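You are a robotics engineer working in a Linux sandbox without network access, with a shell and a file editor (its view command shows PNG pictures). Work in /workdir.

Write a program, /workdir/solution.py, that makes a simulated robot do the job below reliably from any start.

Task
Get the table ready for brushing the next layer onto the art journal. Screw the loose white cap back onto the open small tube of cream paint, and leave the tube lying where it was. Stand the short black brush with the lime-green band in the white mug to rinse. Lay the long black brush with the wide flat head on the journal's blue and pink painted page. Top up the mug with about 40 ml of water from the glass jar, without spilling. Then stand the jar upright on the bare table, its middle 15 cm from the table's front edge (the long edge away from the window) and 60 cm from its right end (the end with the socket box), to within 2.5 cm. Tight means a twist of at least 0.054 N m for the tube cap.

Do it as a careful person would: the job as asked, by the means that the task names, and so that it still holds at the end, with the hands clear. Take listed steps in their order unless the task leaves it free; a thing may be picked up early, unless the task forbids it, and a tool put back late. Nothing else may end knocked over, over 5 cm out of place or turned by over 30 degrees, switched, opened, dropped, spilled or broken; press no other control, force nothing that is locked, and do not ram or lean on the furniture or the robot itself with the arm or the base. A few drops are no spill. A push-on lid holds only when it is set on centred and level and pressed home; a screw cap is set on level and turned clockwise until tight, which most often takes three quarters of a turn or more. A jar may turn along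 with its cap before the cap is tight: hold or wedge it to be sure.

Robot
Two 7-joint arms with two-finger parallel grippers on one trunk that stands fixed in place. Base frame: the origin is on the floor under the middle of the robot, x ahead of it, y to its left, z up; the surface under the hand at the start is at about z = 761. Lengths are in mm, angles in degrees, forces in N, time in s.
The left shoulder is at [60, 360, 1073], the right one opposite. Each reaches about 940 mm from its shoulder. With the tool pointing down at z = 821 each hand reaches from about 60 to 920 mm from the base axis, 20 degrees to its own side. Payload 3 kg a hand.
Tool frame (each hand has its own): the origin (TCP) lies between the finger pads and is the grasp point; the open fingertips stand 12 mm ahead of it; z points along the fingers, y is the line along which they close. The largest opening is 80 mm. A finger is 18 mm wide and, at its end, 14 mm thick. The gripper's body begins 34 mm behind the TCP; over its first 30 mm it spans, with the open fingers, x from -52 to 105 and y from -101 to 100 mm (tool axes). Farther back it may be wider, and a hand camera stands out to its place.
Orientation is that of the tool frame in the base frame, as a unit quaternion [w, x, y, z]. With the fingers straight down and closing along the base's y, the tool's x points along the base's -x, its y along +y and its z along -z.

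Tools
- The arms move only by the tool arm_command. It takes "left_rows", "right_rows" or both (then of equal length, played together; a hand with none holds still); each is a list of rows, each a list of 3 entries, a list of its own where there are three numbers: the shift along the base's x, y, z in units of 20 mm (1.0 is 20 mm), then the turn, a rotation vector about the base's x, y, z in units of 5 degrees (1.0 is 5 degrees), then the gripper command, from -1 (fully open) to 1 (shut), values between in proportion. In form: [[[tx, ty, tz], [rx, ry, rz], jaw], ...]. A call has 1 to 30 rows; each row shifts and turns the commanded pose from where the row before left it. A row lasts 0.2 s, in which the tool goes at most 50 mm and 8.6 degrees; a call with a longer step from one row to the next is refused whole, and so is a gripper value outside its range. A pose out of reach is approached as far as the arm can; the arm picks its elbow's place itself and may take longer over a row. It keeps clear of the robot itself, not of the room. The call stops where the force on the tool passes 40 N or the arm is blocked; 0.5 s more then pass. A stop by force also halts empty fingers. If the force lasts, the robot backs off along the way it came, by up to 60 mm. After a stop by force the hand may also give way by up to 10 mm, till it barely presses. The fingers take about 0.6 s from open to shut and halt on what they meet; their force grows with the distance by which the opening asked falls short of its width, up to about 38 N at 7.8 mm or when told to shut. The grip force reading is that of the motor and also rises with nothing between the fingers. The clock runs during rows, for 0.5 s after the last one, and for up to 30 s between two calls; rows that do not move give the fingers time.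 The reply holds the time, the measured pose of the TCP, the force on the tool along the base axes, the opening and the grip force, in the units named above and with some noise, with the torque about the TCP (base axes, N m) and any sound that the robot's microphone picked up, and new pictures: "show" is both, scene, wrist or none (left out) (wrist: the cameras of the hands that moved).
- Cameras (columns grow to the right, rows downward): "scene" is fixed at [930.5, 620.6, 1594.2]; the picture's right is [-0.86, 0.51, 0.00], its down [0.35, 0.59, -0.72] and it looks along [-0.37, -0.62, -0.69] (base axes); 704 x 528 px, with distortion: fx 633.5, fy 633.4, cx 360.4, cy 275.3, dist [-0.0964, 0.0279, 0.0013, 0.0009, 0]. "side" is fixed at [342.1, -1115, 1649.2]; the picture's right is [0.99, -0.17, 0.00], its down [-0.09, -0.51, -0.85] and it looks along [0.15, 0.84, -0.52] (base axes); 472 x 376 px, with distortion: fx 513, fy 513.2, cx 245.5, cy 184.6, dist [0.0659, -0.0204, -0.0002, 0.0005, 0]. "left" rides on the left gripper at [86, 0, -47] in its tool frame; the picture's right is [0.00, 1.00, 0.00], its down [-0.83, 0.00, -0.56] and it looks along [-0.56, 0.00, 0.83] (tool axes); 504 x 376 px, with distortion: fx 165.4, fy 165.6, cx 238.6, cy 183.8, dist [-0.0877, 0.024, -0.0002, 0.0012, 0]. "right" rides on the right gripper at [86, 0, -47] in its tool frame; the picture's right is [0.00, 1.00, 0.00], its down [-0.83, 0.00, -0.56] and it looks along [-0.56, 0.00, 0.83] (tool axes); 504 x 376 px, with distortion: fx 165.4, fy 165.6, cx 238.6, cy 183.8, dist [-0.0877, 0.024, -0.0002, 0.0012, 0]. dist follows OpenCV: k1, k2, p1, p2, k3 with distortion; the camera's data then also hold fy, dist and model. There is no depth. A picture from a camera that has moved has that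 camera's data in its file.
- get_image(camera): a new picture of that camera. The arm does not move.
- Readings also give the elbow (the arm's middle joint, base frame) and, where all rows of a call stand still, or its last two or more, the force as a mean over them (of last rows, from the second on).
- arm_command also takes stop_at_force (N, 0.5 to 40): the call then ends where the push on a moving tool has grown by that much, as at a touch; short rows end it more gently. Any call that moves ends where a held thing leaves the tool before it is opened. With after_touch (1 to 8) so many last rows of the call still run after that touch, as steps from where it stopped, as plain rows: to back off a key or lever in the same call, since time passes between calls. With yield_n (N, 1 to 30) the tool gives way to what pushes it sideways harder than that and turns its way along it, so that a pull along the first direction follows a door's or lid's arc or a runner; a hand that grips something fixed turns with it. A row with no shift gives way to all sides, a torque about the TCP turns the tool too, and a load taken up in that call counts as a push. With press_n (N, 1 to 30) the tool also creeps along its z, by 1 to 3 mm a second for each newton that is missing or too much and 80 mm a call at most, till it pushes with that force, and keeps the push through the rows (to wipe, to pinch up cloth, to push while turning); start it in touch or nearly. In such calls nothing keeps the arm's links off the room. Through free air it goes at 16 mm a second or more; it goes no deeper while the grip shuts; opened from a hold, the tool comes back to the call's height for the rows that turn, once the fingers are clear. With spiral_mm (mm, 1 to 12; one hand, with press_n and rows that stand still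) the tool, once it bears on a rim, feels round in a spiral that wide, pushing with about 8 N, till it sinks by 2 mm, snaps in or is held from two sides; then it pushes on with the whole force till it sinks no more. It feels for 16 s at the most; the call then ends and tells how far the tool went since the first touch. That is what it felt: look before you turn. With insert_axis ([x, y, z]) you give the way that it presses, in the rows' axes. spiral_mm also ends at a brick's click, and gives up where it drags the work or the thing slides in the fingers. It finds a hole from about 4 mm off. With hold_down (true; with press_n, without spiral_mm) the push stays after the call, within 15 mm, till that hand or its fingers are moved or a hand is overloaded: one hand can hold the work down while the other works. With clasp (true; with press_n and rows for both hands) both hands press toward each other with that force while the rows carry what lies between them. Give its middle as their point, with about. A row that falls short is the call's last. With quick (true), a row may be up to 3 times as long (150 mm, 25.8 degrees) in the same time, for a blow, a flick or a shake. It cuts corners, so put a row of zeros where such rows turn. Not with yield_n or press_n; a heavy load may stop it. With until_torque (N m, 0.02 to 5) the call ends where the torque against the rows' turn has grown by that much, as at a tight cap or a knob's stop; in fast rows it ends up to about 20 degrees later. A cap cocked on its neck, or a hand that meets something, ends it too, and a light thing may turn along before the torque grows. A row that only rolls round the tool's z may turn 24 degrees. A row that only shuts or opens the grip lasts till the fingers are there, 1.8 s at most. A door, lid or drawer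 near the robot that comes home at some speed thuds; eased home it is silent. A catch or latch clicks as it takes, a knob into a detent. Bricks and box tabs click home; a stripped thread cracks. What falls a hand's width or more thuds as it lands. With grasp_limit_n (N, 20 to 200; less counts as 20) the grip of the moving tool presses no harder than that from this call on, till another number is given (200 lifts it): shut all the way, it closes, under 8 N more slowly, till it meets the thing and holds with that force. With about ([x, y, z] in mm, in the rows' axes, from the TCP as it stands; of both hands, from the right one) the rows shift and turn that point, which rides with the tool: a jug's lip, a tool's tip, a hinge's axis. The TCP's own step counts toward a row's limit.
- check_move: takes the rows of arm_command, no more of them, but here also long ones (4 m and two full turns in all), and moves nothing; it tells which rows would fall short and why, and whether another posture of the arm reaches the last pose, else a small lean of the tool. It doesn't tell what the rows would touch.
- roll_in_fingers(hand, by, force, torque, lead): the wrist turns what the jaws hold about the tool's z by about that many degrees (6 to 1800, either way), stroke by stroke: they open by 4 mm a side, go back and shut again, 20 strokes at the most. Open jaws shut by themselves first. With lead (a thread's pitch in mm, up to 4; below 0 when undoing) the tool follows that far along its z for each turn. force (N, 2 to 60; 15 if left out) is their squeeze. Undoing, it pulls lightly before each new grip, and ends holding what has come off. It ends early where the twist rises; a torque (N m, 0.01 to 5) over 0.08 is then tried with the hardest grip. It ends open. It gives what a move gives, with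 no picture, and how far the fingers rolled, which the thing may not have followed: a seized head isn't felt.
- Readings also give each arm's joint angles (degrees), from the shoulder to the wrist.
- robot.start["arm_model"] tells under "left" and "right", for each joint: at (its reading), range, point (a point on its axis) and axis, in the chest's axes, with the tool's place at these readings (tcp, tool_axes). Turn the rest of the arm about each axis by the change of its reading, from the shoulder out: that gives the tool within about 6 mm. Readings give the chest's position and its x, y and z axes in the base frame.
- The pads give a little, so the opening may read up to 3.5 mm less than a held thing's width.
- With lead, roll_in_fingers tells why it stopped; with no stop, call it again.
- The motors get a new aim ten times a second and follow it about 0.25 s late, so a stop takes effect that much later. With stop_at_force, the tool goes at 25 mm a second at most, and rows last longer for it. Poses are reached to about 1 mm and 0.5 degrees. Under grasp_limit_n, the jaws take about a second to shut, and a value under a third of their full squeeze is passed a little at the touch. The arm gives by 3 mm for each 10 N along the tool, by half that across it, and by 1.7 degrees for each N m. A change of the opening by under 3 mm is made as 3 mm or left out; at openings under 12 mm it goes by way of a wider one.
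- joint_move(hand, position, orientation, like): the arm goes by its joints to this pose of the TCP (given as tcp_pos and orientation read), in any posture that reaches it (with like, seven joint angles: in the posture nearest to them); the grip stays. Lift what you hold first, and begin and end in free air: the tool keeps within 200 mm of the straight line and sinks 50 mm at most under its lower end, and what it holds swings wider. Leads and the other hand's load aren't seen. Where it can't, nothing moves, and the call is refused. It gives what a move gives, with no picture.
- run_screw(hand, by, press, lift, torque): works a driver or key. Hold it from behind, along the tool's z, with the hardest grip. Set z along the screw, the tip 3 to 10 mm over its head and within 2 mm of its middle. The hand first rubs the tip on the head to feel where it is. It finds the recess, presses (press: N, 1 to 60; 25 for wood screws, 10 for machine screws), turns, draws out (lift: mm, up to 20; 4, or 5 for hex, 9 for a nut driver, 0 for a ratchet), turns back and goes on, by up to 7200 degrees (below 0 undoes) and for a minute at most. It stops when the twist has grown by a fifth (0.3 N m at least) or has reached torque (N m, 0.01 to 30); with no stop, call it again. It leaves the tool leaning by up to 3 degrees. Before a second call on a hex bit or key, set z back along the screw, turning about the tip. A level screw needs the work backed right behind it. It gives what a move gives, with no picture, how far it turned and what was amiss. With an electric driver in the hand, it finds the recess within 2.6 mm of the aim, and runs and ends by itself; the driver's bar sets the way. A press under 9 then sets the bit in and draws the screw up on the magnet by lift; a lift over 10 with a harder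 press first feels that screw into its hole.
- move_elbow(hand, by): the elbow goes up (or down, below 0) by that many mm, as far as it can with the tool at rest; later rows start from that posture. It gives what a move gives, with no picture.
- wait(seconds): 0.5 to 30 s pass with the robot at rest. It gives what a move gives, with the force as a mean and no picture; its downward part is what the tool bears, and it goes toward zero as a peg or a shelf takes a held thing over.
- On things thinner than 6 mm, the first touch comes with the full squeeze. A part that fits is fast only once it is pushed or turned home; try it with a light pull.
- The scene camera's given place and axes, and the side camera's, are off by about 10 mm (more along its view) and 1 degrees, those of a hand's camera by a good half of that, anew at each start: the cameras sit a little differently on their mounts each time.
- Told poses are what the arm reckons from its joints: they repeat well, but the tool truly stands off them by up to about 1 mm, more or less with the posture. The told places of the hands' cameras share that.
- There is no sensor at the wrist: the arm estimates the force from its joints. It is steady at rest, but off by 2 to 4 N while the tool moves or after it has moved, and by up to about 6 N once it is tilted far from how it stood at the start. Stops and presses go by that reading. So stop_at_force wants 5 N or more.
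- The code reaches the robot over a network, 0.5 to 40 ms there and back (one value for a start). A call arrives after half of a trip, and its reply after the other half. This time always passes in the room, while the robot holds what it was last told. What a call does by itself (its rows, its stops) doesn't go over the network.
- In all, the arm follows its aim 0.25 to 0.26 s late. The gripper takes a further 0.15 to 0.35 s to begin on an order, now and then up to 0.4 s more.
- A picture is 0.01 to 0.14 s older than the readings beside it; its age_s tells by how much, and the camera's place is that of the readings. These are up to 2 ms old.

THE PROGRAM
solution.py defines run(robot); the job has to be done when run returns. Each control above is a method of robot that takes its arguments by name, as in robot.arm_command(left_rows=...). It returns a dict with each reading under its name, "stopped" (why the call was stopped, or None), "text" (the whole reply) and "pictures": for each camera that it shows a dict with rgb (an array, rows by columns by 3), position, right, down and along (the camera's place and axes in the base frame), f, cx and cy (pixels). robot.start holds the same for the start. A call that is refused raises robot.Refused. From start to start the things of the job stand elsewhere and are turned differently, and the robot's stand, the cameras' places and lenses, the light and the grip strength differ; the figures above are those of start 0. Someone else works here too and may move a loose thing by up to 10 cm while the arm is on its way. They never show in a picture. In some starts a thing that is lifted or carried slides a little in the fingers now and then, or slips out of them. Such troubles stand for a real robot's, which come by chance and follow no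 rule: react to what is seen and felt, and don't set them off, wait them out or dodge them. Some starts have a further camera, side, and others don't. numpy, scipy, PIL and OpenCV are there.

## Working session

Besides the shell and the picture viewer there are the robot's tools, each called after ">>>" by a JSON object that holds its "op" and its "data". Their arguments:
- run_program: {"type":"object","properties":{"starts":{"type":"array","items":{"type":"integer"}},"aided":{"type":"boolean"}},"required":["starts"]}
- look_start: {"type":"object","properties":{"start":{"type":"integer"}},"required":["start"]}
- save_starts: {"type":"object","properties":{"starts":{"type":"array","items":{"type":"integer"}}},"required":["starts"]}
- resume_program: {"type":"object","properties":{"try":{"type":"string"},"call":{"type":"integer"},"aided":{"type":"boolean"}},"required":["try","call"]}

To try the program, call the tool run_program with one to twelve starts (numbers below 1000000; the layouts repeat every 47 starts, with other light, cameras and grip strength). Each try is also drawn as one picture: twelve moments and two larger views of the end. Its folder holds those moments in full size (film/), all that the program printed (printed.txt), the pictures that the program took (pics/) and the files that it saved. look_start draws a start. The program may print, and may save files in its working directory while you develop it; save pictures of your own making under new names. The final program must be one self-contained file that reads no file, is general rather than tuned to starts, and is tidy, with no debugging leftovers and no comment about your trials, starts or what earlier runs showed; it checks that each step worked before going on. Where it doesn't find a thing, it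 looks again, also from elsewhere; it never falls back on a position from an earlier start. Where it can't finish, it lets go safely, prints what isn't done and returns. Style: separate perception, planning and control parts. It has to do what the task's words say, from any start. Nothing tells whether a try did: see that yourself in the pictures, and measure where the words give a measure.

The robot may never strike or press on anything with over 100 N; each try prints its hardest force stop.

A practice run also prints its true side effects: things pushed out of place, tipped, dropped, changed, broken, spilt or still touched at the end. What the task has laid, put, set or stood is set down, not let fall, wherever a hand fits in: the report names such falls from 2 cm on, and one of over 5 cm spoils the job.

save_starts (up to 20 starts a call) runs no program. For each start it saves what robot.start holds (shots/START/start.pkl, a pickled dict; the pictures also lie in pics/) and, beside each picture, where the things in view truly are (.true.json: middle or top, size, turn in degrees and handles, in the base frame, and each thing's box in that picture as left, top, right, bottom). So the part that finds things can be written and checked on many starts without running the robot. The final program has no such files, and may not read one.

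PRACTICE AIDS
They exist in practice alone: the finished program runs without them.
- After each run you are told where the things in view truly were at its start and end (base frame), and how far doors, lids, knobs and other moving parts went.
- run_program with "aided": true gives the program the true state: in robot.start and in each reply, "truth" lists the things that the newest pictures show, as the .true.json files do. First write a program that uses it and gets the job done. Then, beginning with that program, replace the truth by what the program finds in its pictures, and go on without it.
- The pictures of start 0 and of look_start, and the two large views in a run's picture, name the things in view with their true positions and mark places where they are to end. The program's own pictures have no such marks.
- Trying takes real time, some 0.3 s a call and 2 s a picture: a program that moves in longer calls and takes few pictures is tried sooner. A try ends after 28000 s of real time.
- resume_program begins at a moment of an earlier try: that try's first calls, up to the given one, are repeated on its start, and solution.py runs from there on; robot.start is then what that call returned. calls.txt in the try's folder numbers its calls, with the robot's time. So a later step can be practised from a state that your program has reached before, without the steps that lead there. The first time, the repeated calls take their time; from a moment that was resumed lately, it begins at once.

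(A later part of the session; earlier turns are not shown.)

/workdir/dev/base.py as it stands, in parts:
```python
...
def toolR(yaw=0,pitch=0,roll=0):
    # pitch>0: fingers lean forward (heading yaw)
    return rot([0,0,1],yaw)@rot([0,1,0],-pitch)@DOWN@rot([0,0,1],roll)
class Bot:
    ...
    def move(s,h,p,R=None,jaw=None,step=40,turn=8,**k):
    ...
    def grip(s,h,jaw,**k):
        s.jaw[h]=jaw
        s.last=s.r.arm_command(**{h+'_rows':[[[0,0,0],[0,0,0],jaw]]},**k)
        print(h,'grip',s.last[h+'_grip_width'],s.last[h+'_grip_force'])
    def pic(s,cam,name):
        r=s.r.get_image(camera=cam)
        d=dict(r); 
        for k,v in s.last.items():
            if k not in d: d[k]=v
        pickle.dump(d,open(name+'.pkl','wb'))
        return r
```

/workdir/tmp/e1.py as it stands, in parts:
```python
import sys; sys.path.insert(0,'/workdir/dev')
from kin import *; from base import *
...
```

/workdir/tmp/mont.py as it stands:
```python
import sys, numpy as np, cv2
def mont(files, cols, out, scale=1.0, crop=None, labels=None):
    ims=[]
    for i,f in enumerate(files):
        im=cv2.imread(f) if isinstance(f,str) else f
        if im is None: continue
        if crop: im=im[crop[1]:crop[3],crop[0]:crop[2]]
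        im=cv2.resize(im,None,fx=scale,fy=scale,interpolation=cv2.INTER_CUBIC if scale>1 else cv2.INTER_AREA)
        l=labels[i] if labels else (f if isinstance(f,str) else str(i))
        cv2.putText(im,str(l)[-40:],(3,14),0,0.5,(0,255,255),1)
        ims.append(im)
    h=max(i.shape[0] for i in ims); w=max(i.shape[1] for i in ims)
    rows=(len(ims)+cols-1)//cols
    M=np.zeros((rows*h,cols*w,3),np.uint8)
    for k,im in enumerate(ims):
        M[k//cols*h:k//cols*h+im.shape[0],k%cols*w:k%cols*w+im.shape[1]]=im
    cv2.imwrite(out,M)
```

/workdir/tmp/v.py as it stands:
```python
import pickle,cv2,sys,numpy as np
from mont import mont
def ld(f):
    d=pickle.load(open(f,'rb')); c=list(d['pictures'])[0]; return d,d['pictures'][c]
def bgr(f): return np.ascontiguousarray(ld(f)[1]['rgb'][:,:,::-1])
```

```bash
cd /workdir; cut -c1-520 runs/004_start7/printed.txt | grep -v "tube cap" | head -42; cd tmp; python3 -c "
from v import *
r='../runs/004_start7/'
n=['held','capheld','up_r1','up_r2','up_l2','up_r3']
mont([bgr(r+x+'.pkl') for x in n],3,'m1.png',1.3,crop=(0,0,504,330),labels=n)"
```

```text
left move [501. 180. 855.] err [-0.2  0.5  0.5] 0.36 [14.0, 10.1, 7.0, 146.5, -14.1, 16.8, 34.2] t 1.9
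left move [501. 180. 775.] err [-0.1  0.4 -0.3] 0.42 [20.9, 24.1, -1.8, 143.6, -23.0, 4.7, 42.3] t 3.7
left grip 39.5 17.4
    {'name': 'small cream paint tube', 'centre': [480.0, 180.0, 772.0], 'size': [46.0, 35.0, 132.0], 'yaw': -90.0, 'tilt': 82, 'foot_top_z': [746.0, 798.0]}
    {'name': 'large pink paint tube', 'centre': [732.0, 287.0, 774.0], 'size': [58.0, 35.0, 166.0], 'yaw': -82.0, 'tilt': 85, 'foot_top_z': [749.0, 799.0]}
    {'name': 'large peach paint tube', 'centre': [736.0, 340.0, 774.0], 'size': [58.0, 35.0, 167.0], 'yaw': -90.0, 'tilt': 85, 'foot_top_z': [749.0, 799.0]}
left move [501. 180. 905.] err [-0.5 -0.3  0.3] 0.37 [13.3, 2.1, 9.0, 146.9, -8.9, 23.8, 30.3] t 8.5
    {'name': 'small cream paint tube', 'centre': [480.0, 180.0, 903.0], 'size': [46.0, 35.0, 132.0], 'yaw': -90.0, 'tilt': 83, 'foot_top_z': [877.0, 929.0]}
    {'name': 'large pink paint tube', 'centre': [732.0, 287.0, 774.0], 'size': [58.0, 35.0, 166.0], 'yaw': -82.0, 'tilt': 85, 'foot_top_z': [749.0, 799.0]}
    {'name': 'large peach paint tube', 'centre': [736.0, 340.0, 774.0], 'size': [58.0, 35.0, 167.0], 'yaw': -90.0, 'tilt': 85, 'foot_top_z': [749.0, 799.0]}
STOP stopped in row 9 (left hand): the force on the tool passed its limit at 40 N (the readings are from after the stop) (hand on the other arm); the commanded pose is now the measured one
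right move [450.  40. 854.] err [ 19.4 -60.5  60.6] 0.36 [21.3, 11.0, 18.2, 130.6, -5.1, 39.2, 43.4] t 10.8
STOP stopped in row 3 (right hand): the force on the tool passed its limit at 40 N (the readings are from after the stop); the commanded pose is now the measured one
right move [450.  40. 774.] err [ 17.2 -56.5 128. ] 1.15 [21.4, 12.5, 18.4, 131.2, -5.1, 36.3, 43.4] t 11.8
right grip 0.0 20.3
STOP stopped in row 5 (left hand): the force on the tool passed its limit at 45 N (the readings are from after the stop) (hand on the other arm); the commanded pose is now the measured one
right move [450.  40. 874.] err [ 13.6 -37.4  15.8] 4.96 [21.7, 14.7, 19.4, 131.4, -3.3, 31.3, 44.9] t 16.5
    {'name': 'small cream paint tube', 'centre': [481.0, 197.0, 894.0], 'size': [46.0, 35.0, 132.0], 'yaw': -89.0, 'tilt': 83, 'foot_top_z': [868.0, 920.0]}
right move [ 470 -200 1050] err [-0.4  0.4  0. ] 0.51 [11.0, -17.3, 10.1, 140.4, 3.0, 56.9, 18.8] t 18.4
left move [470.   0. 950.] err [-0.4 -0.1  0.4] 0.0 [-1.6, 19.5, 24.0, 137.8, 106.7, 74.7, -159.4] t 22.1
    {'name': 'small cream paint tube', 'centre': [470.0, 1.0, 930.0], 'size': [46.0, 35.0, 132.0], 'yaw': -180.0, 'tilt': 1, 'foot_top_z': [863.0, 996.0]}
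right move [ 470 -130 1000] err [-0.3  0.4  0.9] 0.28 [23.0, -8.0, 6.3, 139.0, 0.8, 49.0, -61.1] t 25.2
    {'name': 'small cream paint tube', 'centre': [470.0, 1.0, 929.0], 'size': [46.0, 35.0, 132.0], 'yaw': -180.0, 'tilt': 1, 'foot_top_z': [863.0, 996.0]}
right move [ 470.    0. 1034.] err [-0.2 -0.6 -0.6] 0.4 [28.3, 1.9, 13.1, 122.0, -0.9, 56.3, -47.9] t 26.7
    {'name': 'small cream paint tube', 'centre': [470.0, 1.0, 929.0], 'size': [46.0, 35.0, 132.0], 'yaw': -180.0, 'tilt': 1, 'foot_top_z': [863.0, 996.0]}
    {'name': 'small cream paint tube', 'centre': [470.0, 1.0, 929.0], 'size': [46.0, 35.0, 132.0], 'yaw': -180.0, 'tilt': 1, 'foot_top_z': [863.0, 996.0]}
right move [ 470.    0. 1034.] err [ 0.1 -0.8 -0.6] 0.41 [29.0, 1.7, 12.4, 122.3, -0.8, 55.8, 42.1] t 29.6
    {'name': 'small cream paint tube', 'centre': [470.0, 0.0, 929.0], 'size': [46.0, 35.0, 132.0], 'yaw': -180.0, 'tilt': 1, 'foot_top_z': [863.0, 996.0]}
right move [ 470.    0. 1014.] err [-0.4  0.2  0.3] 0.5 [29.0, 3.2, 12.5, 123.5, -1.2, 53.2, 41.8] t 30.3
    {'name': 'small cream paint tube', 'centre': [470.0, 0.0, 929.0], 'size': [46.0, 35.0, 132.0], 'yaw': -180.0, 'tilt': 1, 'foot_top_z': [863.0, 996.0]}
    {'name': 'small cream paint tube', 'centre': [470.0, 0.0, 929.0], 'size': [46.0, 35.0, 132.0], 'yaw': -180.0, 'tilt': 1, 'foot_top_z': [863.0, 996.0]}
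STOP stopped in row 7 (right hand): the force on the tool changed by as much as was asked; the commanded pose now lies on the row's line, as far along as the tool got
right move [470.   0. 990.] err [ 0.   1.  16.2] 0.54 [28.9, 4.0, 12.5, 123.7, -0.6, 52.4, 41.4] t 32.4
  >> stopped in row 7 (right hand): the force on the tool changed by as much as was asked; the commanded pose now lies on the row's line, as far along as the tool got ['t: 32.4', 'left_tcp_pos: [469.8, 0.3, 948.5]', 'left_orientation: [0.5, 0.5, 0.5, -0.5]', 'left_ft_force: [2.7, 2.2, -0.9]', 'left_wrist_torque: [0.01, 0.04, -0.17]', 'left_grip_width: 39.5', 'left_grip_force: 17.5', 'right_tcp_pos: [470.0, 1.0, 1006.2]', 'right_orientation: [-0.003, -0.003, 1.0, 0.002]', 'right_ft_force: [-1.9, 0.3, 1.0]', 'right_w
    {'name': 'small cream paint tube', 'centre': [470.0, 1.0, 928.0], 'size': [46.0, 35.0, 132.0], 'yaw': -180.0, 'tilt': 1, 'foot_top_z': [862.0, 994.0]}
    {'name': 'small cream paint tube', 'centre': [470.0, 1.0, 928.0], 'size': [46.0, 35.0, 132.0], 'yaw': -180.0, 'tilt': 1, 'foot_top_z': [862.0, 994.0]}
  >> None ['t: 49.5', 'left_tcp_pos: [470.1, 0.5, 947.2]', 'left_orientation: [0.499, 0.5, 0.501, -0.5]', 'left_ft_force: [3.3, 2.1, -8.1]', 'left_mean force: [2.25, 1.62, -9.17]', 'left_wrist_torque: [-0.06, 0.06, -0.25]', 'left_grip_width: 38.9', 'left_grip_force: 15.6', 'right_tcp_pos: [470.3, 5.2, 999.4]', 'right_orientation: [0.003, -0.005, 1.0, 0.001]', 'right_ft_force: [-1.9, 0.0, 7.6]', 'right_mean force: [-0.74, 0.24, 7.87]', 'right_wrist_torque: [0.13, -0.1, 0.08]', 'right_grip_width: 0.0', 'right_grip_fo
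    {'name': 'small cream paint tube', 'centre': [470.0, -1.0, 921.0], 'size': [46.0, 35.0, 132.0], 'yaw': -180.0, 'tilt': 4, 'foot_top_z': [854.0, 988.0]}
  >> the jaws are shut, and hold nothing ['t: 51.6', 'left_tcp_pos: [469.8, 0.1, 948.4]', 'left_orientation: [0.5, 0.5, 0.5, -0.5]', 'left_ft_force: [2.0, 1.0, -1.5]', 'left_mean force: [2.15, 1.09, -3.18]', 'left_wrist_torque: [-0.08, 0.03, -0.26]', 'left_grip_width: 38.9', 'left_grip_force: 15.8', 'right_tcp_pos: [469.9, 4.8, 1000.6]', 'right_orientation: [0.001, -0.005, 1.0, 0.001]', 'right_ft_force: [-1.4, 0.6, 0.8]', 'right_mean force: [-1.48, 0.63, 2.54]', 'right_wrist_torque: [0.21, -0.13, 0.04]', 'right_gri
    {'name': 'small cream paint tube', 'centre': [470.0, -1.0, 922.0], 'size': [46.0, 35.0, 132.0], 'yaw': -180.0, 'tilt': 4, 'foot_top_z': [855.0, 989.0]}
    {'name': 'small cream paint tube', 'centre': [470.0, -1.0, 922.0], 'size': [46.0, 35.0, 132.0], 'yaw': -180.0, 'tilt': 4, 'foot_top_z': [855.0, 989.0]}
right move [ 470.    0. 1070.] err [-0.6 -0.   0.1] 0.16 [28.4, -0.4, 12.9, 119.1, 0.2, 61.1, 41.1] t 53.0
```

View /workdir/tmp/m1.png

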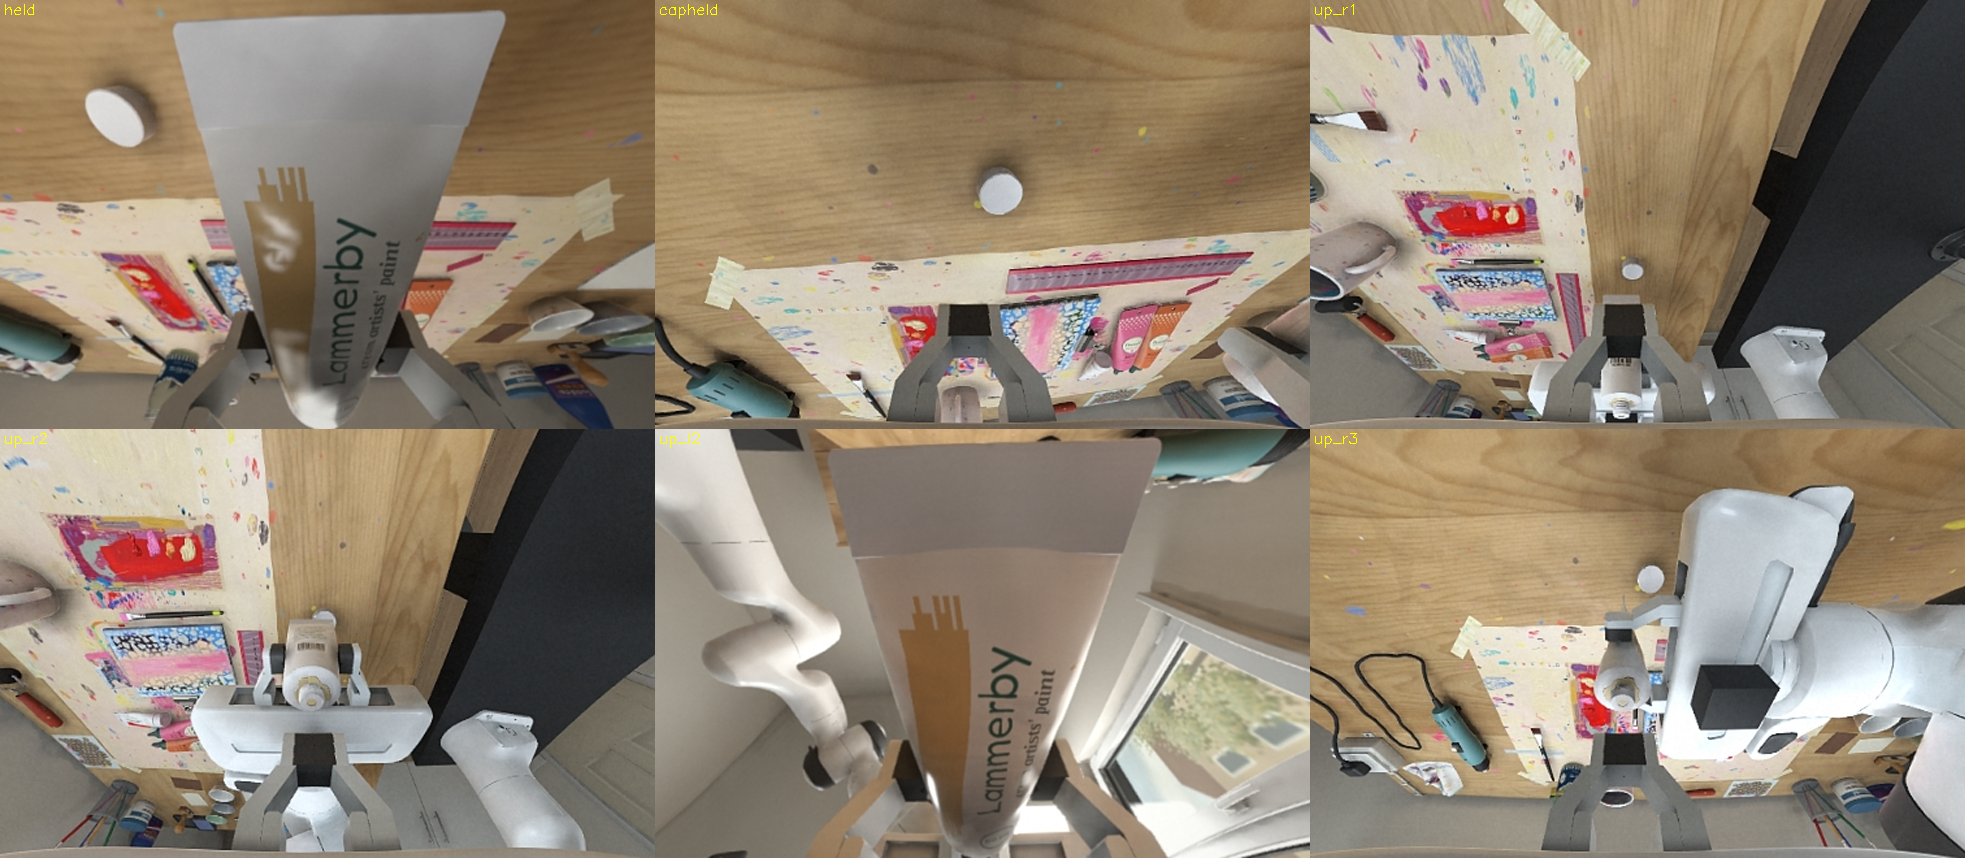

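```bash
cd /workdir; cat >> dev/base.py <<'E'
def show(r,names=('cream paint tube','tube cap')):
    for t in r['truth']:
        if any(n in t['name'] for n in names): print('     ',t['name'],t.get('centre'),t.get('yaw'),t.get('tilt'),{k:v for k,v in t.items() if k not in('box','name','centre','yaw','tilt','size','foot_top_z')})
def short(r,h='right'):
    o='left' if h=='right' else 'right'
    print('  >>',r['stopped'],'; '.join(l for l in r['text'].split('\n') if not any(k in l for k in('chest','elbow','joint',o+'_'))))
E
cat dev/base.py > solution.py; cat >> solution.py <<'E'
def run(robot):
    b=Bot(robot)
    T={t['name']:t for t in robot.start['truth']}
    c=np.array(T['small cream paint tube']['centre']); ax=np.array([np.cos(np.radians(7.5)),0,np.sin(np.radians(7.5))])
    g=c+ax*21
    R=toolR(0,7.5)
    P=np.array([470,0,950.])
    cap=c+[-30,-140,0]; cap[2]=774
    b.move('left',[500,350,1100],toolR())
    b.move('right',cap+[0,0,80],toolR()); b.move('right',cap,toolR(),step=15)
    b.grip('right',1)
    b.move('right',cap+[0,0,100],toolR(),step=15); show(b.pic('right','capheld'))
    b.move('right',[470,-250,1050],toolR())
    b.move('left',g+[0,0,80],R); b.move('left',g,R,step=15)
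    b.grip('left',1); show(b.last)
    b.move('left',g+[0,0,130],R,step=15); show(b.pic('left','held'))
    b.move('left',P,toolR(-90,90)); show(b.pic('left','up_l'));
    b.move('right',P+[0,-100,45+14+25],toolR(90))
    b.move('right',P+[0,0,45+14+25],toolR(90)); show(b.pic('right','up_r2')); show(b.pic('left','up_l2'))
    b.move('right',P+[0,0,45+14+25],toolR(135)); show(b.pic('right','up_r3'))
    b.move('right',P+[0,0,45+14+5],toolR(135)); show(b.pic('right','up_r4')); show(b.pic('left','up_l4'))
    b.move('right',P+[0,0,45-10],toolR(135),step=2,stop_at_force=6); short(b.last); show(b.pic('right','up_r5')); show(b.pic('left','up_l5'))
    b.last=robot.arm_command(right_rows=[[[0,0,0],[0,0,0],1]]*5,press_n=6); short(b.last); show(b.pic('right','up_r6'))
    b.last=robot.roll_in_fingers(hand='right',by=720,force=20,torque=0.1,lead=3); short(b.last); show(b.pic('right','up_r7')); show(b.pic('left','up_l7'))
    b.jaw['right']=-1
    b.move('right',P+[0,0,120]); show(b.pic('right','up_r8')); show(b.pic('left','up_l8'));b.pic('scene','sc')
E
```

```text
(no output)
```

>>> {"op": "run_program", "data": {"starts": [7], "aided": true}}

```text
start 7: the program ran to its end; ended at 75 s after 35 calls; force stops 0; side effects: cream tube was pushed out of place; cream tube is still touched; picture: runs/005_start7/film.png
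truly, at the start (base frame, mm): small cream paint tube middle [480.0, 180.0, 772.0], turned -90.0 degrees; lime-banded brush middle [688.0, 29.0, 766.0], turned 1.0 degrees; rinsing mug middle [893.0, -15.0, 810.0], turned 92.0 degrees; wide flat brush middle [899.0, -199.0, 767.0], turned 180.0 degrees; art journal middle [717.0, 122.0, 766.0], turned -89.0 degrees; water jar middle [943.0, -128.0, 825.0], turned -158.0 degrees; table front top [395.0, 100.0, 760.0], turned -90.0 degrees; pink grid ruler middle [574.0, 229.0, 762.0], turned -91.0 degrees; tube cap middle [450.0, 40.0, 769.0], turned -90.0 degrees; cream paint dab middle [639.0, -62.0, 765.0], slid to -0.0 (shut 0.0, open 1.0); peach paint dab middle [665.0, -68.0, 765.0], slid to -0.0 (shut 0.0, open 1.0); clip lever middle [720.0, 201.0, 777.0], turned to -1.5 degrees (shut -31.0, open 30.0); pink paint dab middle [686.0, -71.0, 765.0], slid to -0.0 (shut 0.0, open 1.0); bulldog clip middle [719.0, 210.0, 769.0], turned -89.0 degrees; painted page middle [717.0, 122.0, 771.0], turned to -0.0 degrees (shut 0.0, open 180.0); ribbon offcut middle [623.0, 371.0, 762.0], its own corners [[605.0, 388.0, 762.0], [629.0, 349.0, 762.0], [641.0, 354.0, 762.0], [618.0, 393.0, 762.0]], 100% lying open
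truly, at the end (base frame, mm): small cream paint tube middle [470.0, 0.0, 925.0], turned 180.0 degrees; lime-banded brush middle [688.0, 29.0, 766.0], turned 1.0 degrees; rinsing mug middle [893.0, -15.0, 810.0], turned 92.0 degrees; wide flat brush middle [899.0, -199.0, 767.0], turned 180.0 degrees; art journal middle [717.0, 122.0, 766.0], turned -89.0 degrees; water jar middle [943.0, -128.0, 825.0], turned -158.0 degrees; table front top [395.0, 100.0, 760.0], turned -90.0 degrees; tube cap middle [470.0, 0.0, 992.0], turned -45.0 degrees; cream paint dab middle [639.0, -62.0, 765.0], slid to -0.0 (shut 0.0, open 1.0); peach paint dab middle [665.0, -68.0, 765.0], slid to -0.0 (shut 0.0, open 1.0); pink paint dab middle [686.0, -71.0, 765.0], slid to -0.0 (shut 0.0, open 1.0); paint palette middle [709.0, -56.0, 762.0], turned -92.0 degrees; pink grid ruler middle [574.0, 229.0, 762.0], turned -91.0 degrees; red paint dab middle [713.0, -71.0, 765.0], slid to -0.0 (shut 0.0, open 1.0); painted page middle [717.0, 122.0, 771.0], turned to -0.0 degrees (shut 0.0, open 180.0); lime-banded brush bristles middle [775.0, 31.0, 765.0], turned to 0.1 degrees (shut -45.0, open 45.0)
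truly, parts that move: cream paint dab slides from 0 (shut) to 1 (open) mm: -0 at the start, -0 to -0 on the way, -0 at the end; peach paint dab slides from 0 (shut) to 1 (open) mm: -0 at the start, -0 to -0 on the way, -0 at the end; clip lever turns from -31 (shut) to 30 (open) degrees: -1.5 at the start, -1.5 to -1.5 on the way, -1.5 at the end; pink paint dab slides from 0 (shut) to 1 (open) mm: -0 at the start, -0 to -0 on the way, -0 at the end; painted page turns from 0 (shut) to 180 (open) degrees: -0 at the start, -0 to -0 on the way, -0 at the end; red paint dab slides from 0 (shut) to 1 (open) mm: -0 at the start, -0 to -0 on the way, -0 at the end; heat tool switch slides from 0 (shut) to 12 (open) mm: 0 at the start, 0 to 0 on the way, 0 at the end; lime-banded brush bristles turns from -45 (shut) to 45 (open) degrees: 0.1 at the start, 0.1 to 0.1 on the way, 0.1 at the end
 0 {}
      tube cap [471.0, 0.0, 1010.0] 45.0 0 {}
      small cream paint tube [470.0, -1.0, 927.0] 180.0 0 {}
      tube cap [471.0, 0.0, 1010.0] 45.0 0 {}
STOP stopped in row 11 (right hand): the force on the tool changed by as much as was asked; the commanded pose now lies on the row's line, as far along as the tool got
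right move [470.   0. 985.] err [ 0.3  0.1 15.6] 0.25 [29.5, 4.5, 11.9, 124.0, -1.2, 51.7, -93.1] t 32.9
  >> stopped in row 11 (right hand): the force on the tool changed by as much as was asked; the commanded pose now lies on the row's line, as far along as the tool got t: 32.9; right_tcp_pos: [470.3, 0.1, 1000.6]; right_orientation: [0.001, 0.925, -0.381, 0.0]; right_ft_force: [-0.9, 0.1, 1.0]; right_wrist_torque: [0.02, -0.06, 0.14]; right_grip_width: 35.3; right_grip_force: 30.2; stopped in row 11 (right hand): the force on the tool changed by as much as was asked; the commanded pose now lies on the row's line, as far along as the tool got
      small cream paint tube [470.0, 0.0, 925.0] 180.0 1 {}
      tube cap [470.0, 0.0, 996.0] 45.0 1 {}
      small cream paint tube [470.0, 0.0, 925.0] 180.0 1 {}
      tube cap [470.0, 0.0, 996.0] 45.0 1 {}
  >> None t: 34.5; right_tcp_pos: [470.2, -0.2, 999.3]; right_orientation: [0.0, 0.925, -0.381, -0.001]; right_ft_force: [-0.5, 2.2, 5.5]; right_mean force: [-0.76, 1.51, 4.66]; right_wrist_torque: [-0.05, 0.11, 0.13]; right_grip_width: 35.3; right_grip_force: 29.9
      small cream paint tube [470.0, 0.0, 924.0] 180.0 0 {}
      tube cap [470.0, 0.0, 995.0] 45.0 0 {}
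  >> the twist at the wrist rose to the torque asked for t: 74.0; right_tcp_pos: [470.2, -0.0, 996.8]; right_orientation: [0.0, -0.699, 0.715, -0.004]; right_ft_force: [0.0, 1.0, 0.9]; right_mean force: [0.14, 1.01, 0.87]; right_wrist_torque: [-0.03, 0.1, 0.11]; right_grip_width: 54.6; right_grip_force: 0.1; fingers rolled: 462.0; strokes: 5; stopped: the twist at the wrist rose to the torque asked for
      small cream paint tube [470.0, 0.0, 925.0] 180.0 0 {}
      tube cap [470.0, 0.0, 992.0] -45.0 0 {}
      small cream paint tube [470.0, 0.0, 925.0] 180.0 0 {}
      tube cap [470.0, 0.0, 992.0] -45.0 0 {}
right move [ 470.    0. 1070.] err [ 0.4 -0.6  0.1] 0.16 [24.7, -0.4, 16.6, 119.1, -0.3, 61.1, -47.2] t 74.9
      small cream paint tube [470.0, 0.0, 925.0] 180.0 0 {}
      tube cap [470.0, 0.0, 992.0] -45.0 0 {}
      small cream paint tube [470.0, 0.0, 925.0] 180.0 0 {}
      tube cap [470.0, 0.0, 992.0] -45.0 0 {}
```

```bash
cd /workdir; R=$(ls -d runs/* | tail -1); cut -c1-700 $R/printed.txt; cd tmp; python3 -c "
from v import *
r='../$R/'
n=['capheld','up_r2','up_r3','up_r4','up_r5','up_r7','up_r8','up_l4']
mont([bgr(r+x+'.pkl') for x in n],4,'m1.png',2.5,crop=(140,130,340,340),labels=n)"
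```

```text
left move [ 500  350 1100] err [-0.4  0.1 -0.2] 0.28 [5.8, -20.0, -4.2, 135.5, -1.4, 64.5, 2.4] t 1.6
right move [450.  40. 854.] err [-0.2 -0.5 -0.1] 0.16 [28.1, 22.3, 17.2, 125.3, -11.7, 33.9, 54.0] t 4.1
right move [450.  40. 774.] err [0.  0.8 0.8] 0.0 [31.4, 33.0, 12.9, 123.2, -16.4, 25.4, 57.2] t 5.8
right grip 35.3 30.0
right move [450.  40. 874.] err [-0.8  0.1  0.3] 0.0 [27.9, 19.7, 17.7, 125.5, -10.0, 36.1, 52.7] t 9.5
      small cream paint tube [480.0, 180.0, 772.0] -90.0 82 {}
      tube cap [450.0, 40.0, 870.0] -90.0 0 {}
right move [ 470 -250 1050] err [ 0.3 -0.3 -0.6] 0.11 [10.3, -19.9, 4.5, 143.1, 1.9, 56.8, 13.5] t 11.8
left move [501. 180. 855.] err [-0.5  0.3 -0.2] 0.13 [14.9, 10.1, 6.2, 146.5, -13.5, 16.8, 33.6] t 14.2
left move [501. 180. 775.] err [ 0.6 -0.9  0.9] 0.07 [20.7, 24.0, -1.1, 143.3, -21.0, 6.0, 40.5] t 15.9
left grip 39.1 29.8
      small cream paint tube [480.0, 179.0, 772.0] -90.0 82 {}
      tube cap [471.0, -249.0, 1045.0] -90.0 0 {}
left move [501. 180. 905.] err [-1.   0.6 -0.4] 0.07 [13.9, 2.1, 8.3, 146.8, -7.8, 24.3, 29.0] t 19.7
      small cream paint tube [479.0, 180.0, 901.0] -90.0 83 {}
      tube cap [471.0, -249.0, 1045.0] -90.0 0 {}
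left move [470.   0. 950.] err [ 0.4  0.7 -1. ] 0.23 [1.8, 19.3, 20.4, 137.7, 107.0, 75.9, -159.2] t 23.6
      small cream paint tube [471.0, 0.0, 927.0] 180.0 0 {}
      tube cap [471.0, -249.0, 1045.0] -90.0 0 {}
right move [ 470. -100. 1034.] err [1.1 0.4 0.1] 0.16 [26.7, -7.9, 5.5, 133.4, 1.0, 54.5, -58.5] t 26.6
right move [ 470.    0. 1034.] err [-1.   0.3  0. ] 0.0 [30.6, 1.8, 10.8, 122.0, -0.4, 56.2, -48.3] t 27.7
      small cream paint tube [470.0, -1.0, 927.0] 180.0 1 {}
      tube cap [469.0, 1.0, 1029.0] 0.0 0 {}
      small cream paint tube [470.0, 0.0, 927.0] 180.0 0 {}
      tube cap [469.0, 1.0, 1029.0] 0.0 0 {}
right move [ 470.    0. 1034.] err [ 0.   0.4 -0.3] 0.31 [29.6, 2.0, 11.8, 121.8, -0.4, 56.3, -93.1] t 29.5
      small cream paint tube [470.0, 0.0, 927.0] 180.0 0 {}
      tube cap [470.0, 1.0, 1029.0] 45.0 0 {}
right move [ 470.    0. 1014.] err [ 0.8 -0.5  0.4] 0.25 [29.5, 3.4, 11.8, 123.2, -0.8, 53.5, -93.5] t 30.2
      small cream paint tube [470.0, -1.0, 927.0] 180.0 0 {}
      tube cap [471.0, 0.0, 1010.0] 45.0 0 {}
      small cream paint tube [470.0, -1.0, 927.0] 180.0 0 {}
      tube cap [471.0, 0.0, 1010.0] 45.0 0 {}
STOP stopped in row 11 (right hand): the force on the tool changed by as much as was asked; the commanded pose now lies on the row's line, as far along as the tool got
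right move [470.   0. 985.] err [ 0.3  0.1 15.6] 0.25 [29.5, 4.5, 11.9, 124.0, -1.2, 51.7, -93.1] t 32.9
  >> stopped in row 11 (right hand): the force on the tool changed by as much as was asked; the commanded pose now lies on the row's line, as far along as the tool got t: 32.9; right_tcp_pos: [470.3, 0.1, 1000.6]; right_orientation: [0.001, 0.925, -0.381, 0.0]; right_ft_force: [-0.9, 0.1, 1.0]; right_wrist_torque: [0.02, -0.06, 0.14]; right_grip_width: 35.3; right_grip_force: 30.2; stopped in row 11 (right hand): the force on the tool changed by as much as was asked; the commanded pose now lies on the row's line, as far along as the tool got
      small cream paint tube [470.0, 0.0, 925.0] 180.0 1 {}
      tube cap [470.0, 0.0, 996.0] 45.0 1 {}
      small cream paint tube [470.0, 0.0, 925.0] 180.0 1 {}
      tube cap [470.0, 0.0, 996.0] 45.0 1 {}
  >> None t: 34.5; right_tcp_pos: [470.2, -0.2, 999.3]; right_orientation: [0.0, 0.925, -0.381, -0.001]; right_ft_force: [-0.5, 2.2, 5.5]; right_mean force: [-0.76, 1.51, 4.66]; right_wrist_torque: [-0.05, 0.11, 0.13]; right_grip_width: 35.3; right_grip_force: 29.9
      small cream paint tube [470.0, 0.0, 924.0] 180.0 0 {}
      tube cap [470.0, 0.0, 995.0] 45.0 0 {}
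  >> the twist at the wrist rose to the torque asked for t: 74.0; right_tcp_pos: [470.2, -0.0, 996.8]; right_orientation: [0.0, -0.699, 0.715, -0.004]; right_ft_force: [0.0, 1.0, 0.9]; right_mean force: [0.14, 1.01, 0.87]; right_wrist_torque: [-0.03, 0.1, 0.11]; right_grip_width: 54.6; right_grip_force: 0.1; fingers rolled: 462.0; strokes: 5; stopped: the twist at the wrist rose to the torque asked for
      small cream paint tube [470.0, 0.0, 925.0] 180.0 0 {}
      tube cap [470.0, 0.0, 992.0] -45.0 0 {}
      small cream paint tube [470.0, 0.0, 925.0] 180.0 0 {}
      tube cap [470.0, 0.0, 992.0] -45.0 0 {}
right move [ 470.    0. 1070.] err [ 0.4 -0.6  0.1] 0.16 [24.7, -0.4, 16.6, 119.1, -0.3, 61.1, -47.2] t 74.9
      small cream paint tube [470.0, 0.0, 925.0] 180.0 0 {}
      tube cap [470.0, 0.0, 992.0] -45.0 0 {}
      small cream paint tube [470.0, 0.0, 925.0] 180.0 0 {}
      tube cap [470.0, 0.0, 992.0] -45.0 0 {}
```

View /workdir/tmp/m1.png

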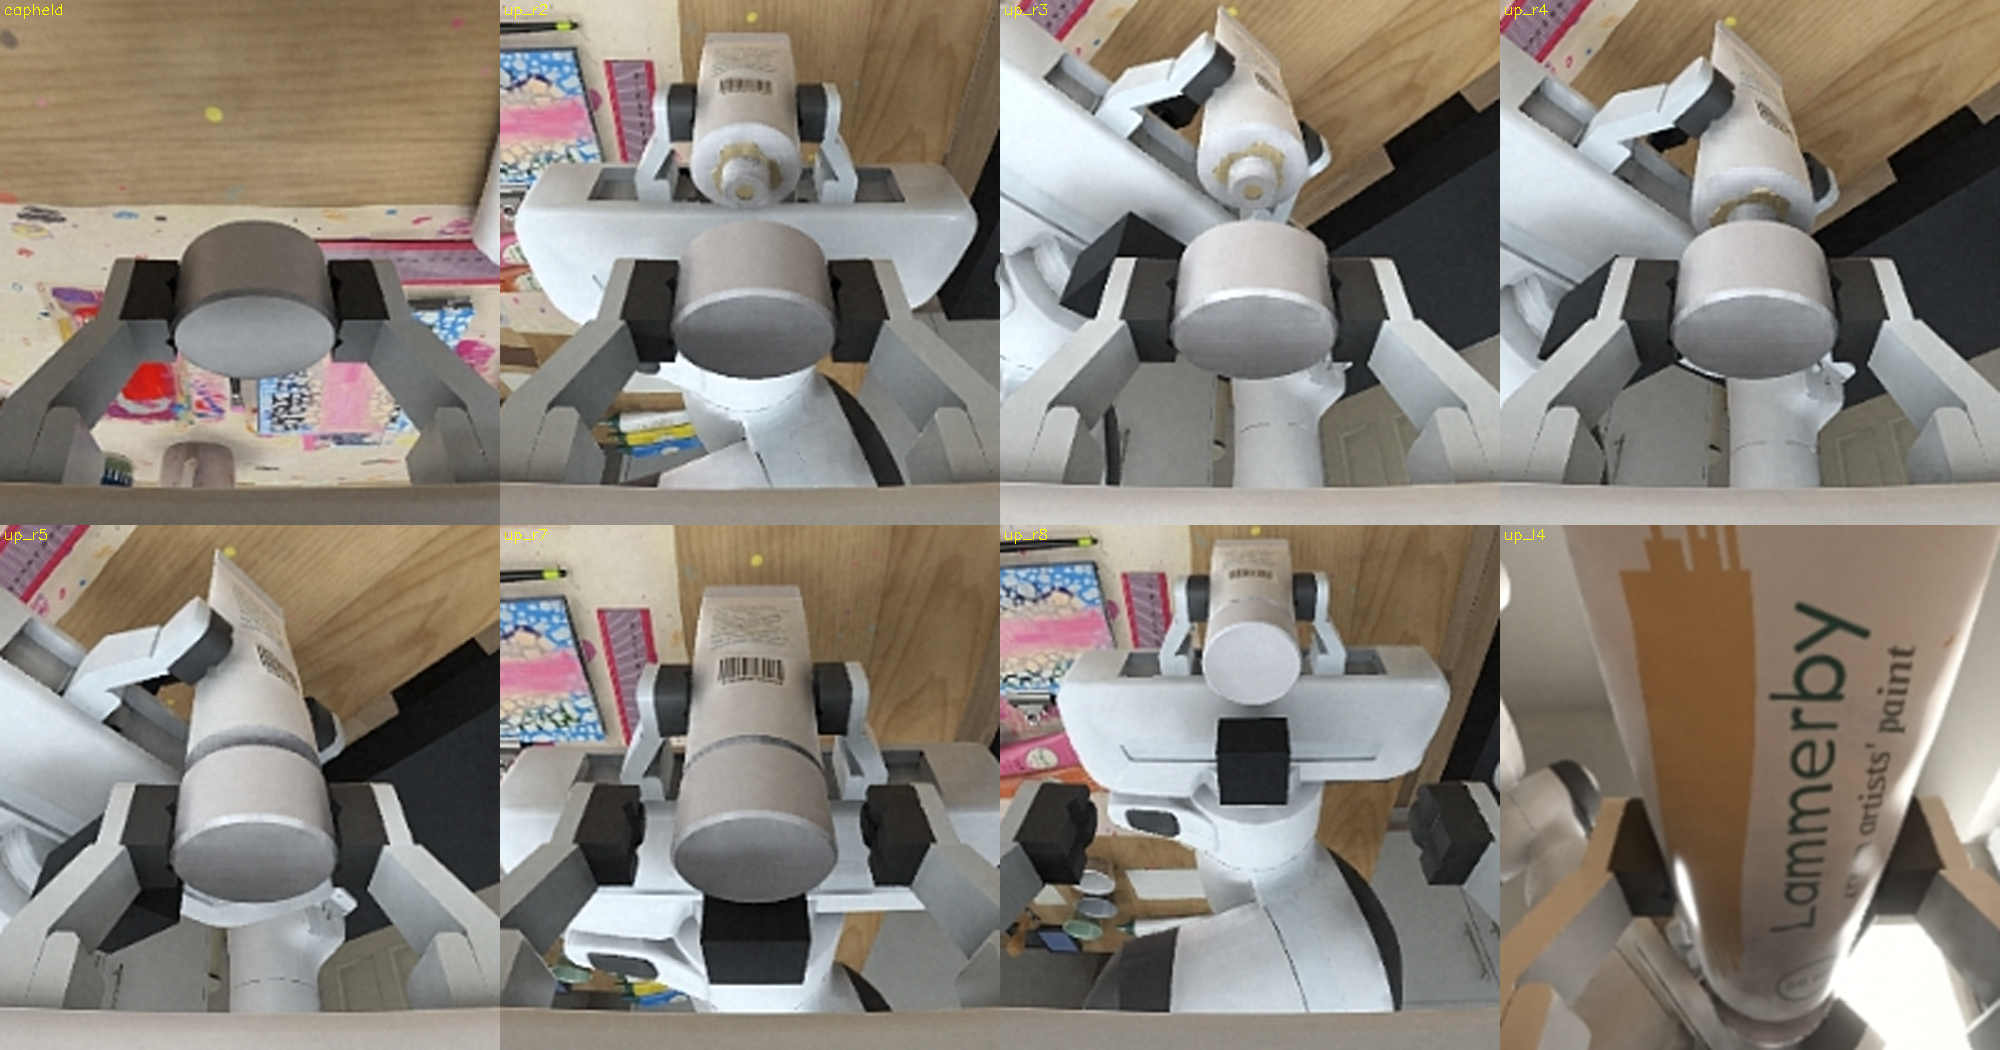

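```bash
cd /workdir; cat > dev/cam.py <<'E'
import numpy as np, cv2
from scipy.spatial.transform import Rotation as Rot
from scipy.optimize import least_squares
class View:
    def __init__(s,pic,fix=None):
        s.rgb=pic['rgb']; s.pic=pic
        s.K=np.array([[pic['f'],0,pic['cx']],[0,pic.get('fy',pic['f']),pic['cy']],[0,0,1.]]); s.dist=np.array(pic.get('dist',np.zeros(5)),float)
        s.R0=Rot.from_matrix(np.array([pic['right'],pic['down'],pic['along']]).T).as_matrix(); s.p0=np.array(pic['position'],float)
        s.setfix(np.zeros(6) if fix is None else fix)
    def setfix(s,x):
        s.R=s.R0@Rot.from_rotvec(np.radians(x[3:6])).as_matrix(); s.p=s.p0+s.R0@x[:3]
    def project(s,P):
        c=(np.asarray(P,float)-s.p)@s.R; z=np.maximum(c[...,2],1e-6); x,y=c[...,0]/z,c[...,1]/z
        r2=x*x+y*y; k1,k2,p1,p2,k3=s.dist; bad=(c[...,2]<1)|(r2>6); r2=np.minimum(r2,6); f=1+r2*(k1+r2*(k2+r2*k3))
        u=s.K[0,0]*(x*f+2*p1*x*y+p2*(r2+2*x*x))+s.K[0,2]; v=s.K[1,1]*(y*f+p1*(r2+2*y*y)+2*p2*x*y)+s.K[1,2]
        return np.where(bad[...,None],-1e4,np.stack([u,v],-1))
    def rays(s,uv):
        uv=np.asarray(uv,float); n=cv2.undistortPointsIter(uv.reshape(-1,1,2),s.K,s.dist,None,None,(3,40,1e-9)).reshape(uv.shape)
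        return np.concatenate([n,np.ones(uv.shape[:-1]+(1,))],-1)@s.R.T
    def plane(s,uv,z):
        d=s.rays(uv); return s.p+d*((z-s.p[2])/d[...,2])[...,None]
    def sample(s,P,img=None):
        uv=s.project(P).astype(np.float32); img=s.rgb if img is None else img
        sh=uv.shape[:-1]; u=uv.reshape(-1,sh[-1],2)
        out=cv2.remap(img,u[...,0],u[...,1],cv2.INTER_CUBIC)
        return out.reshape(sh+img.shape[2:]),uv
    def ortho(s,x0,x1,y0,y1,z,res):
        X,Y=np.meshgrid(np.arange(x1,x0,-res),np.arange(y1,y0,-res),indexing='ij'); P=np.stack([X,Y,X*0+z],-1)
        im,uv=s.sample(P); h,w=s.rgb.shape[:2]
        ok=(uv[...,0]>2)&(uv[...,0]<w-3)&(uv[...,1]>2)&(uv[...,1]<h-3)
        if s.K[0,0]<300: ok&=(uv[...,1]<230)|((uv[...,1]<300)&((uv[...,0]<60)|(uv[...,0]>410)))
        return im,ok,P
def matches(a,b,z,win):
    res=max(.6,min(a.p[2],b.p[2])-z)/200 if False else max(a.p[2]-z,b.p[2]-z)/200
    c=(a.p+b.p)/2; S=260*res
    box=(c[0]-S,c[0]+S,c[1]-S,c[1]+S,z,res)
    G=[]
    for v in (a,b):
        im,ok,P=v.ortho(*box); g=im.astype(np.float32); g=np.log(g+20); g=cv2.GaussianBlur(g,(0,0),.8)-cv2.GaussianBlur(g,(0,0),5)
        ok&=np.linalg.norm(P[...,:2]-v.p[:2],axis=-1)<1.5*(v.p[2]-z)
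        G.append((g,ok))
    r=9; w=int(win/res)+2
    m=cv2.erode((G[0][1]&G[1][1]).astype(np.uint8),np.ones((2*r+5,2*r+5)))
    m[:r+w+1]=0;m[-r-w-1:]=0;m[:,:r+w+1]=0;m[:,-r-w-1:]=0
    pts=cv2.goodFeaturesToTrack(G[0][0][...,1].copy(),150,.003,10,mask=m,blockSize=7)
    A=[];B=[]
    for x,y in ([] if pts is None else pts[:,0].astype(int)):
        c=cv2.matchTemplate(G[1][0][y-r-w:y+r+w+1,x-r-w:x+r+w+1],G[0][0][y-r:y+r+1,x-r:x+r+1],cv2.TM_CCOEFF_NORMED)
        i,j=np.unravel_index(c.argmax(),c.shape)
        if c[i,j]<.75 or min(i,j)==0 or max(i,j)==2*w: continue
        di=(c[i-1,j]-c[i+1,j])/(2*(c[i-1,j]-2*c[i,j]+c[i+1,j])); dj=(c[i,j-1]-c[i,j+1])/(2*(c[i,j-1]-2*c[i,j]+c[i,j+1]))
        A.append(P[y,x]); B.append(P[y,x]-res*np.array([i+di-w,j+dj-w,0]))
    if len(A)<5: return None
    return a.project(np.array(A)),b.project(np.array(B)),res
def calibrate(views,z=761.,verbose=False):
    x=np.zeros(7); x[6]=z
    for win in (25,6,4):
        for v in views: v.setfix(x)
        M=[(a,b,m) for i,a in enumerate(views) for b in views[i+1:] for m in [matches(a,b,x[6],win)] if m]
        def f(x):
            for v in views: v.setfix(x)
            return np.concatenate([((a.plane(m[0],x[6])-b.plane(m[1],x[6]))[:,:2]/m[2]).ravel() for a,b,m in M]+[x[:3]/6,x[3:6]/.6,[(x[6]-z)/3]])
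        x=least_squares(f,x,loss='cauchy',f_scale=1 if win>10 else .4).x
        if verbose: print(x.round(2),sum(len(m[0]) for _,_,m in M),np.median(abs(f(x))).round(2))
    for v in views: v.setfix(x)
    return x
E
cd tmp; cat > c1.py <<'E'
import sys; sys.path.insert(0,'/workdir/dev')
from cam import *; from v import *
import time
r='../runs/003_start0/'
V={n:View(ld(r+n+'.pkl')[1]) for n in ['cap_a','cap_b','edge_a','jar_a','jar_b','jar_c','jar_d','mug_a','lime_a','wide_a']}
t=time.time()
x=calibrate([V[n] for n in V if n not in('jar_b','jar_c')],verbose=True); print(time.time()-t)
calibrate([V[n] for n in ['cap_b','edge_a','jar_a','lime_a']],verbose=True)
for v in V.values(): v.setfix(x)
pickle.dump(x,open('fix0r.pkl','wb'))
# jar side ortho
ims=[]
for n,c in [('jar_b',(872,-33)),('jar_c',(872,-33)),('jar_b',(899.1,91.8))]:
    v=V[n]; c=np.array(c+(0,),float); d=c-v.p; d[2]=0; d/=np.linalg.norm(d); side=np.array([d[1],-d[0],0])
    S,Z=np.meshgrid(np.arange(-50,50,.2),np.arange(900,750,-.2)); P=c+S[...,None]*side+Z[...,None]*[0,0,1]
    im=v.sample(P)[0][:,:,::-1].copy(); print(v.p,np.linalg.norm((c-v.p)[:2]))
    for z in range(760,900,10): cv2.line(im,(0,int((900-z)*5)),(15,int((900-z)*5)),(0,0,255),1); cv2.putText(im,str(z),(16,int((900-z)*5)+4),0,.4,(0,0,255))
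    for s in range(-40,50,10): cv2.line(im,((s+50)*5,0),((s+50)*5,20),(0,0,255),1)
    ims.append(im)
im=V['lime_a'].ortho(540,790,-20,80,766,.333)[0][:,:,::-1].copy(); ims.append(im)
mont(ims,4,'m1.png')
E
python3 c1.py
```

```text
[ 5.3900e+00 -2.8400e+00 -1.1080e+01 -1.0000e-01  5.0000e-01  3.3000e-01
  7.6223e+02] 562 0.73
[ 4.9600e+00 -1.7900e+00 -1.1380e+01 -5.0000e-02  5.2000e-01  3.3000e-01
  7.6304e+02] 582 0.7
[ 5.2900e+00 -3.0600e+00 -1.0780e+01 -1.2000e-01  5.5000e-01  4.6000e-01
  7.6149e+02] 558 0.62
7.278051376342773
[ 6.0000e+00 -2.8100e+00 -1.0750e+01  1.0000e-02  2.9000e-01  2.9000e-01
  7.6086e+02] 230 0.74
[ 6.5100e+00 -2.6000e+00 -1.0810e+01 -2.0000e-02  2.2000e-01  2.9000e-01
  7.6109e+02] 259 0.78
[ 7.7200e+00 -3.6500e+00 -1.1730e+01 -2.9000e-01  3.3000e-01  2.7000e-01
  7.6105e+02] 232 0.56
[688.69553084 -91.8738421  844.46630611] 192.52703108162683
[690.22721694 -91.37428285 839.01807165] 190.91595417392713
[688.69553084 -91.8738421  844.46630611] 279.29575885549315
```

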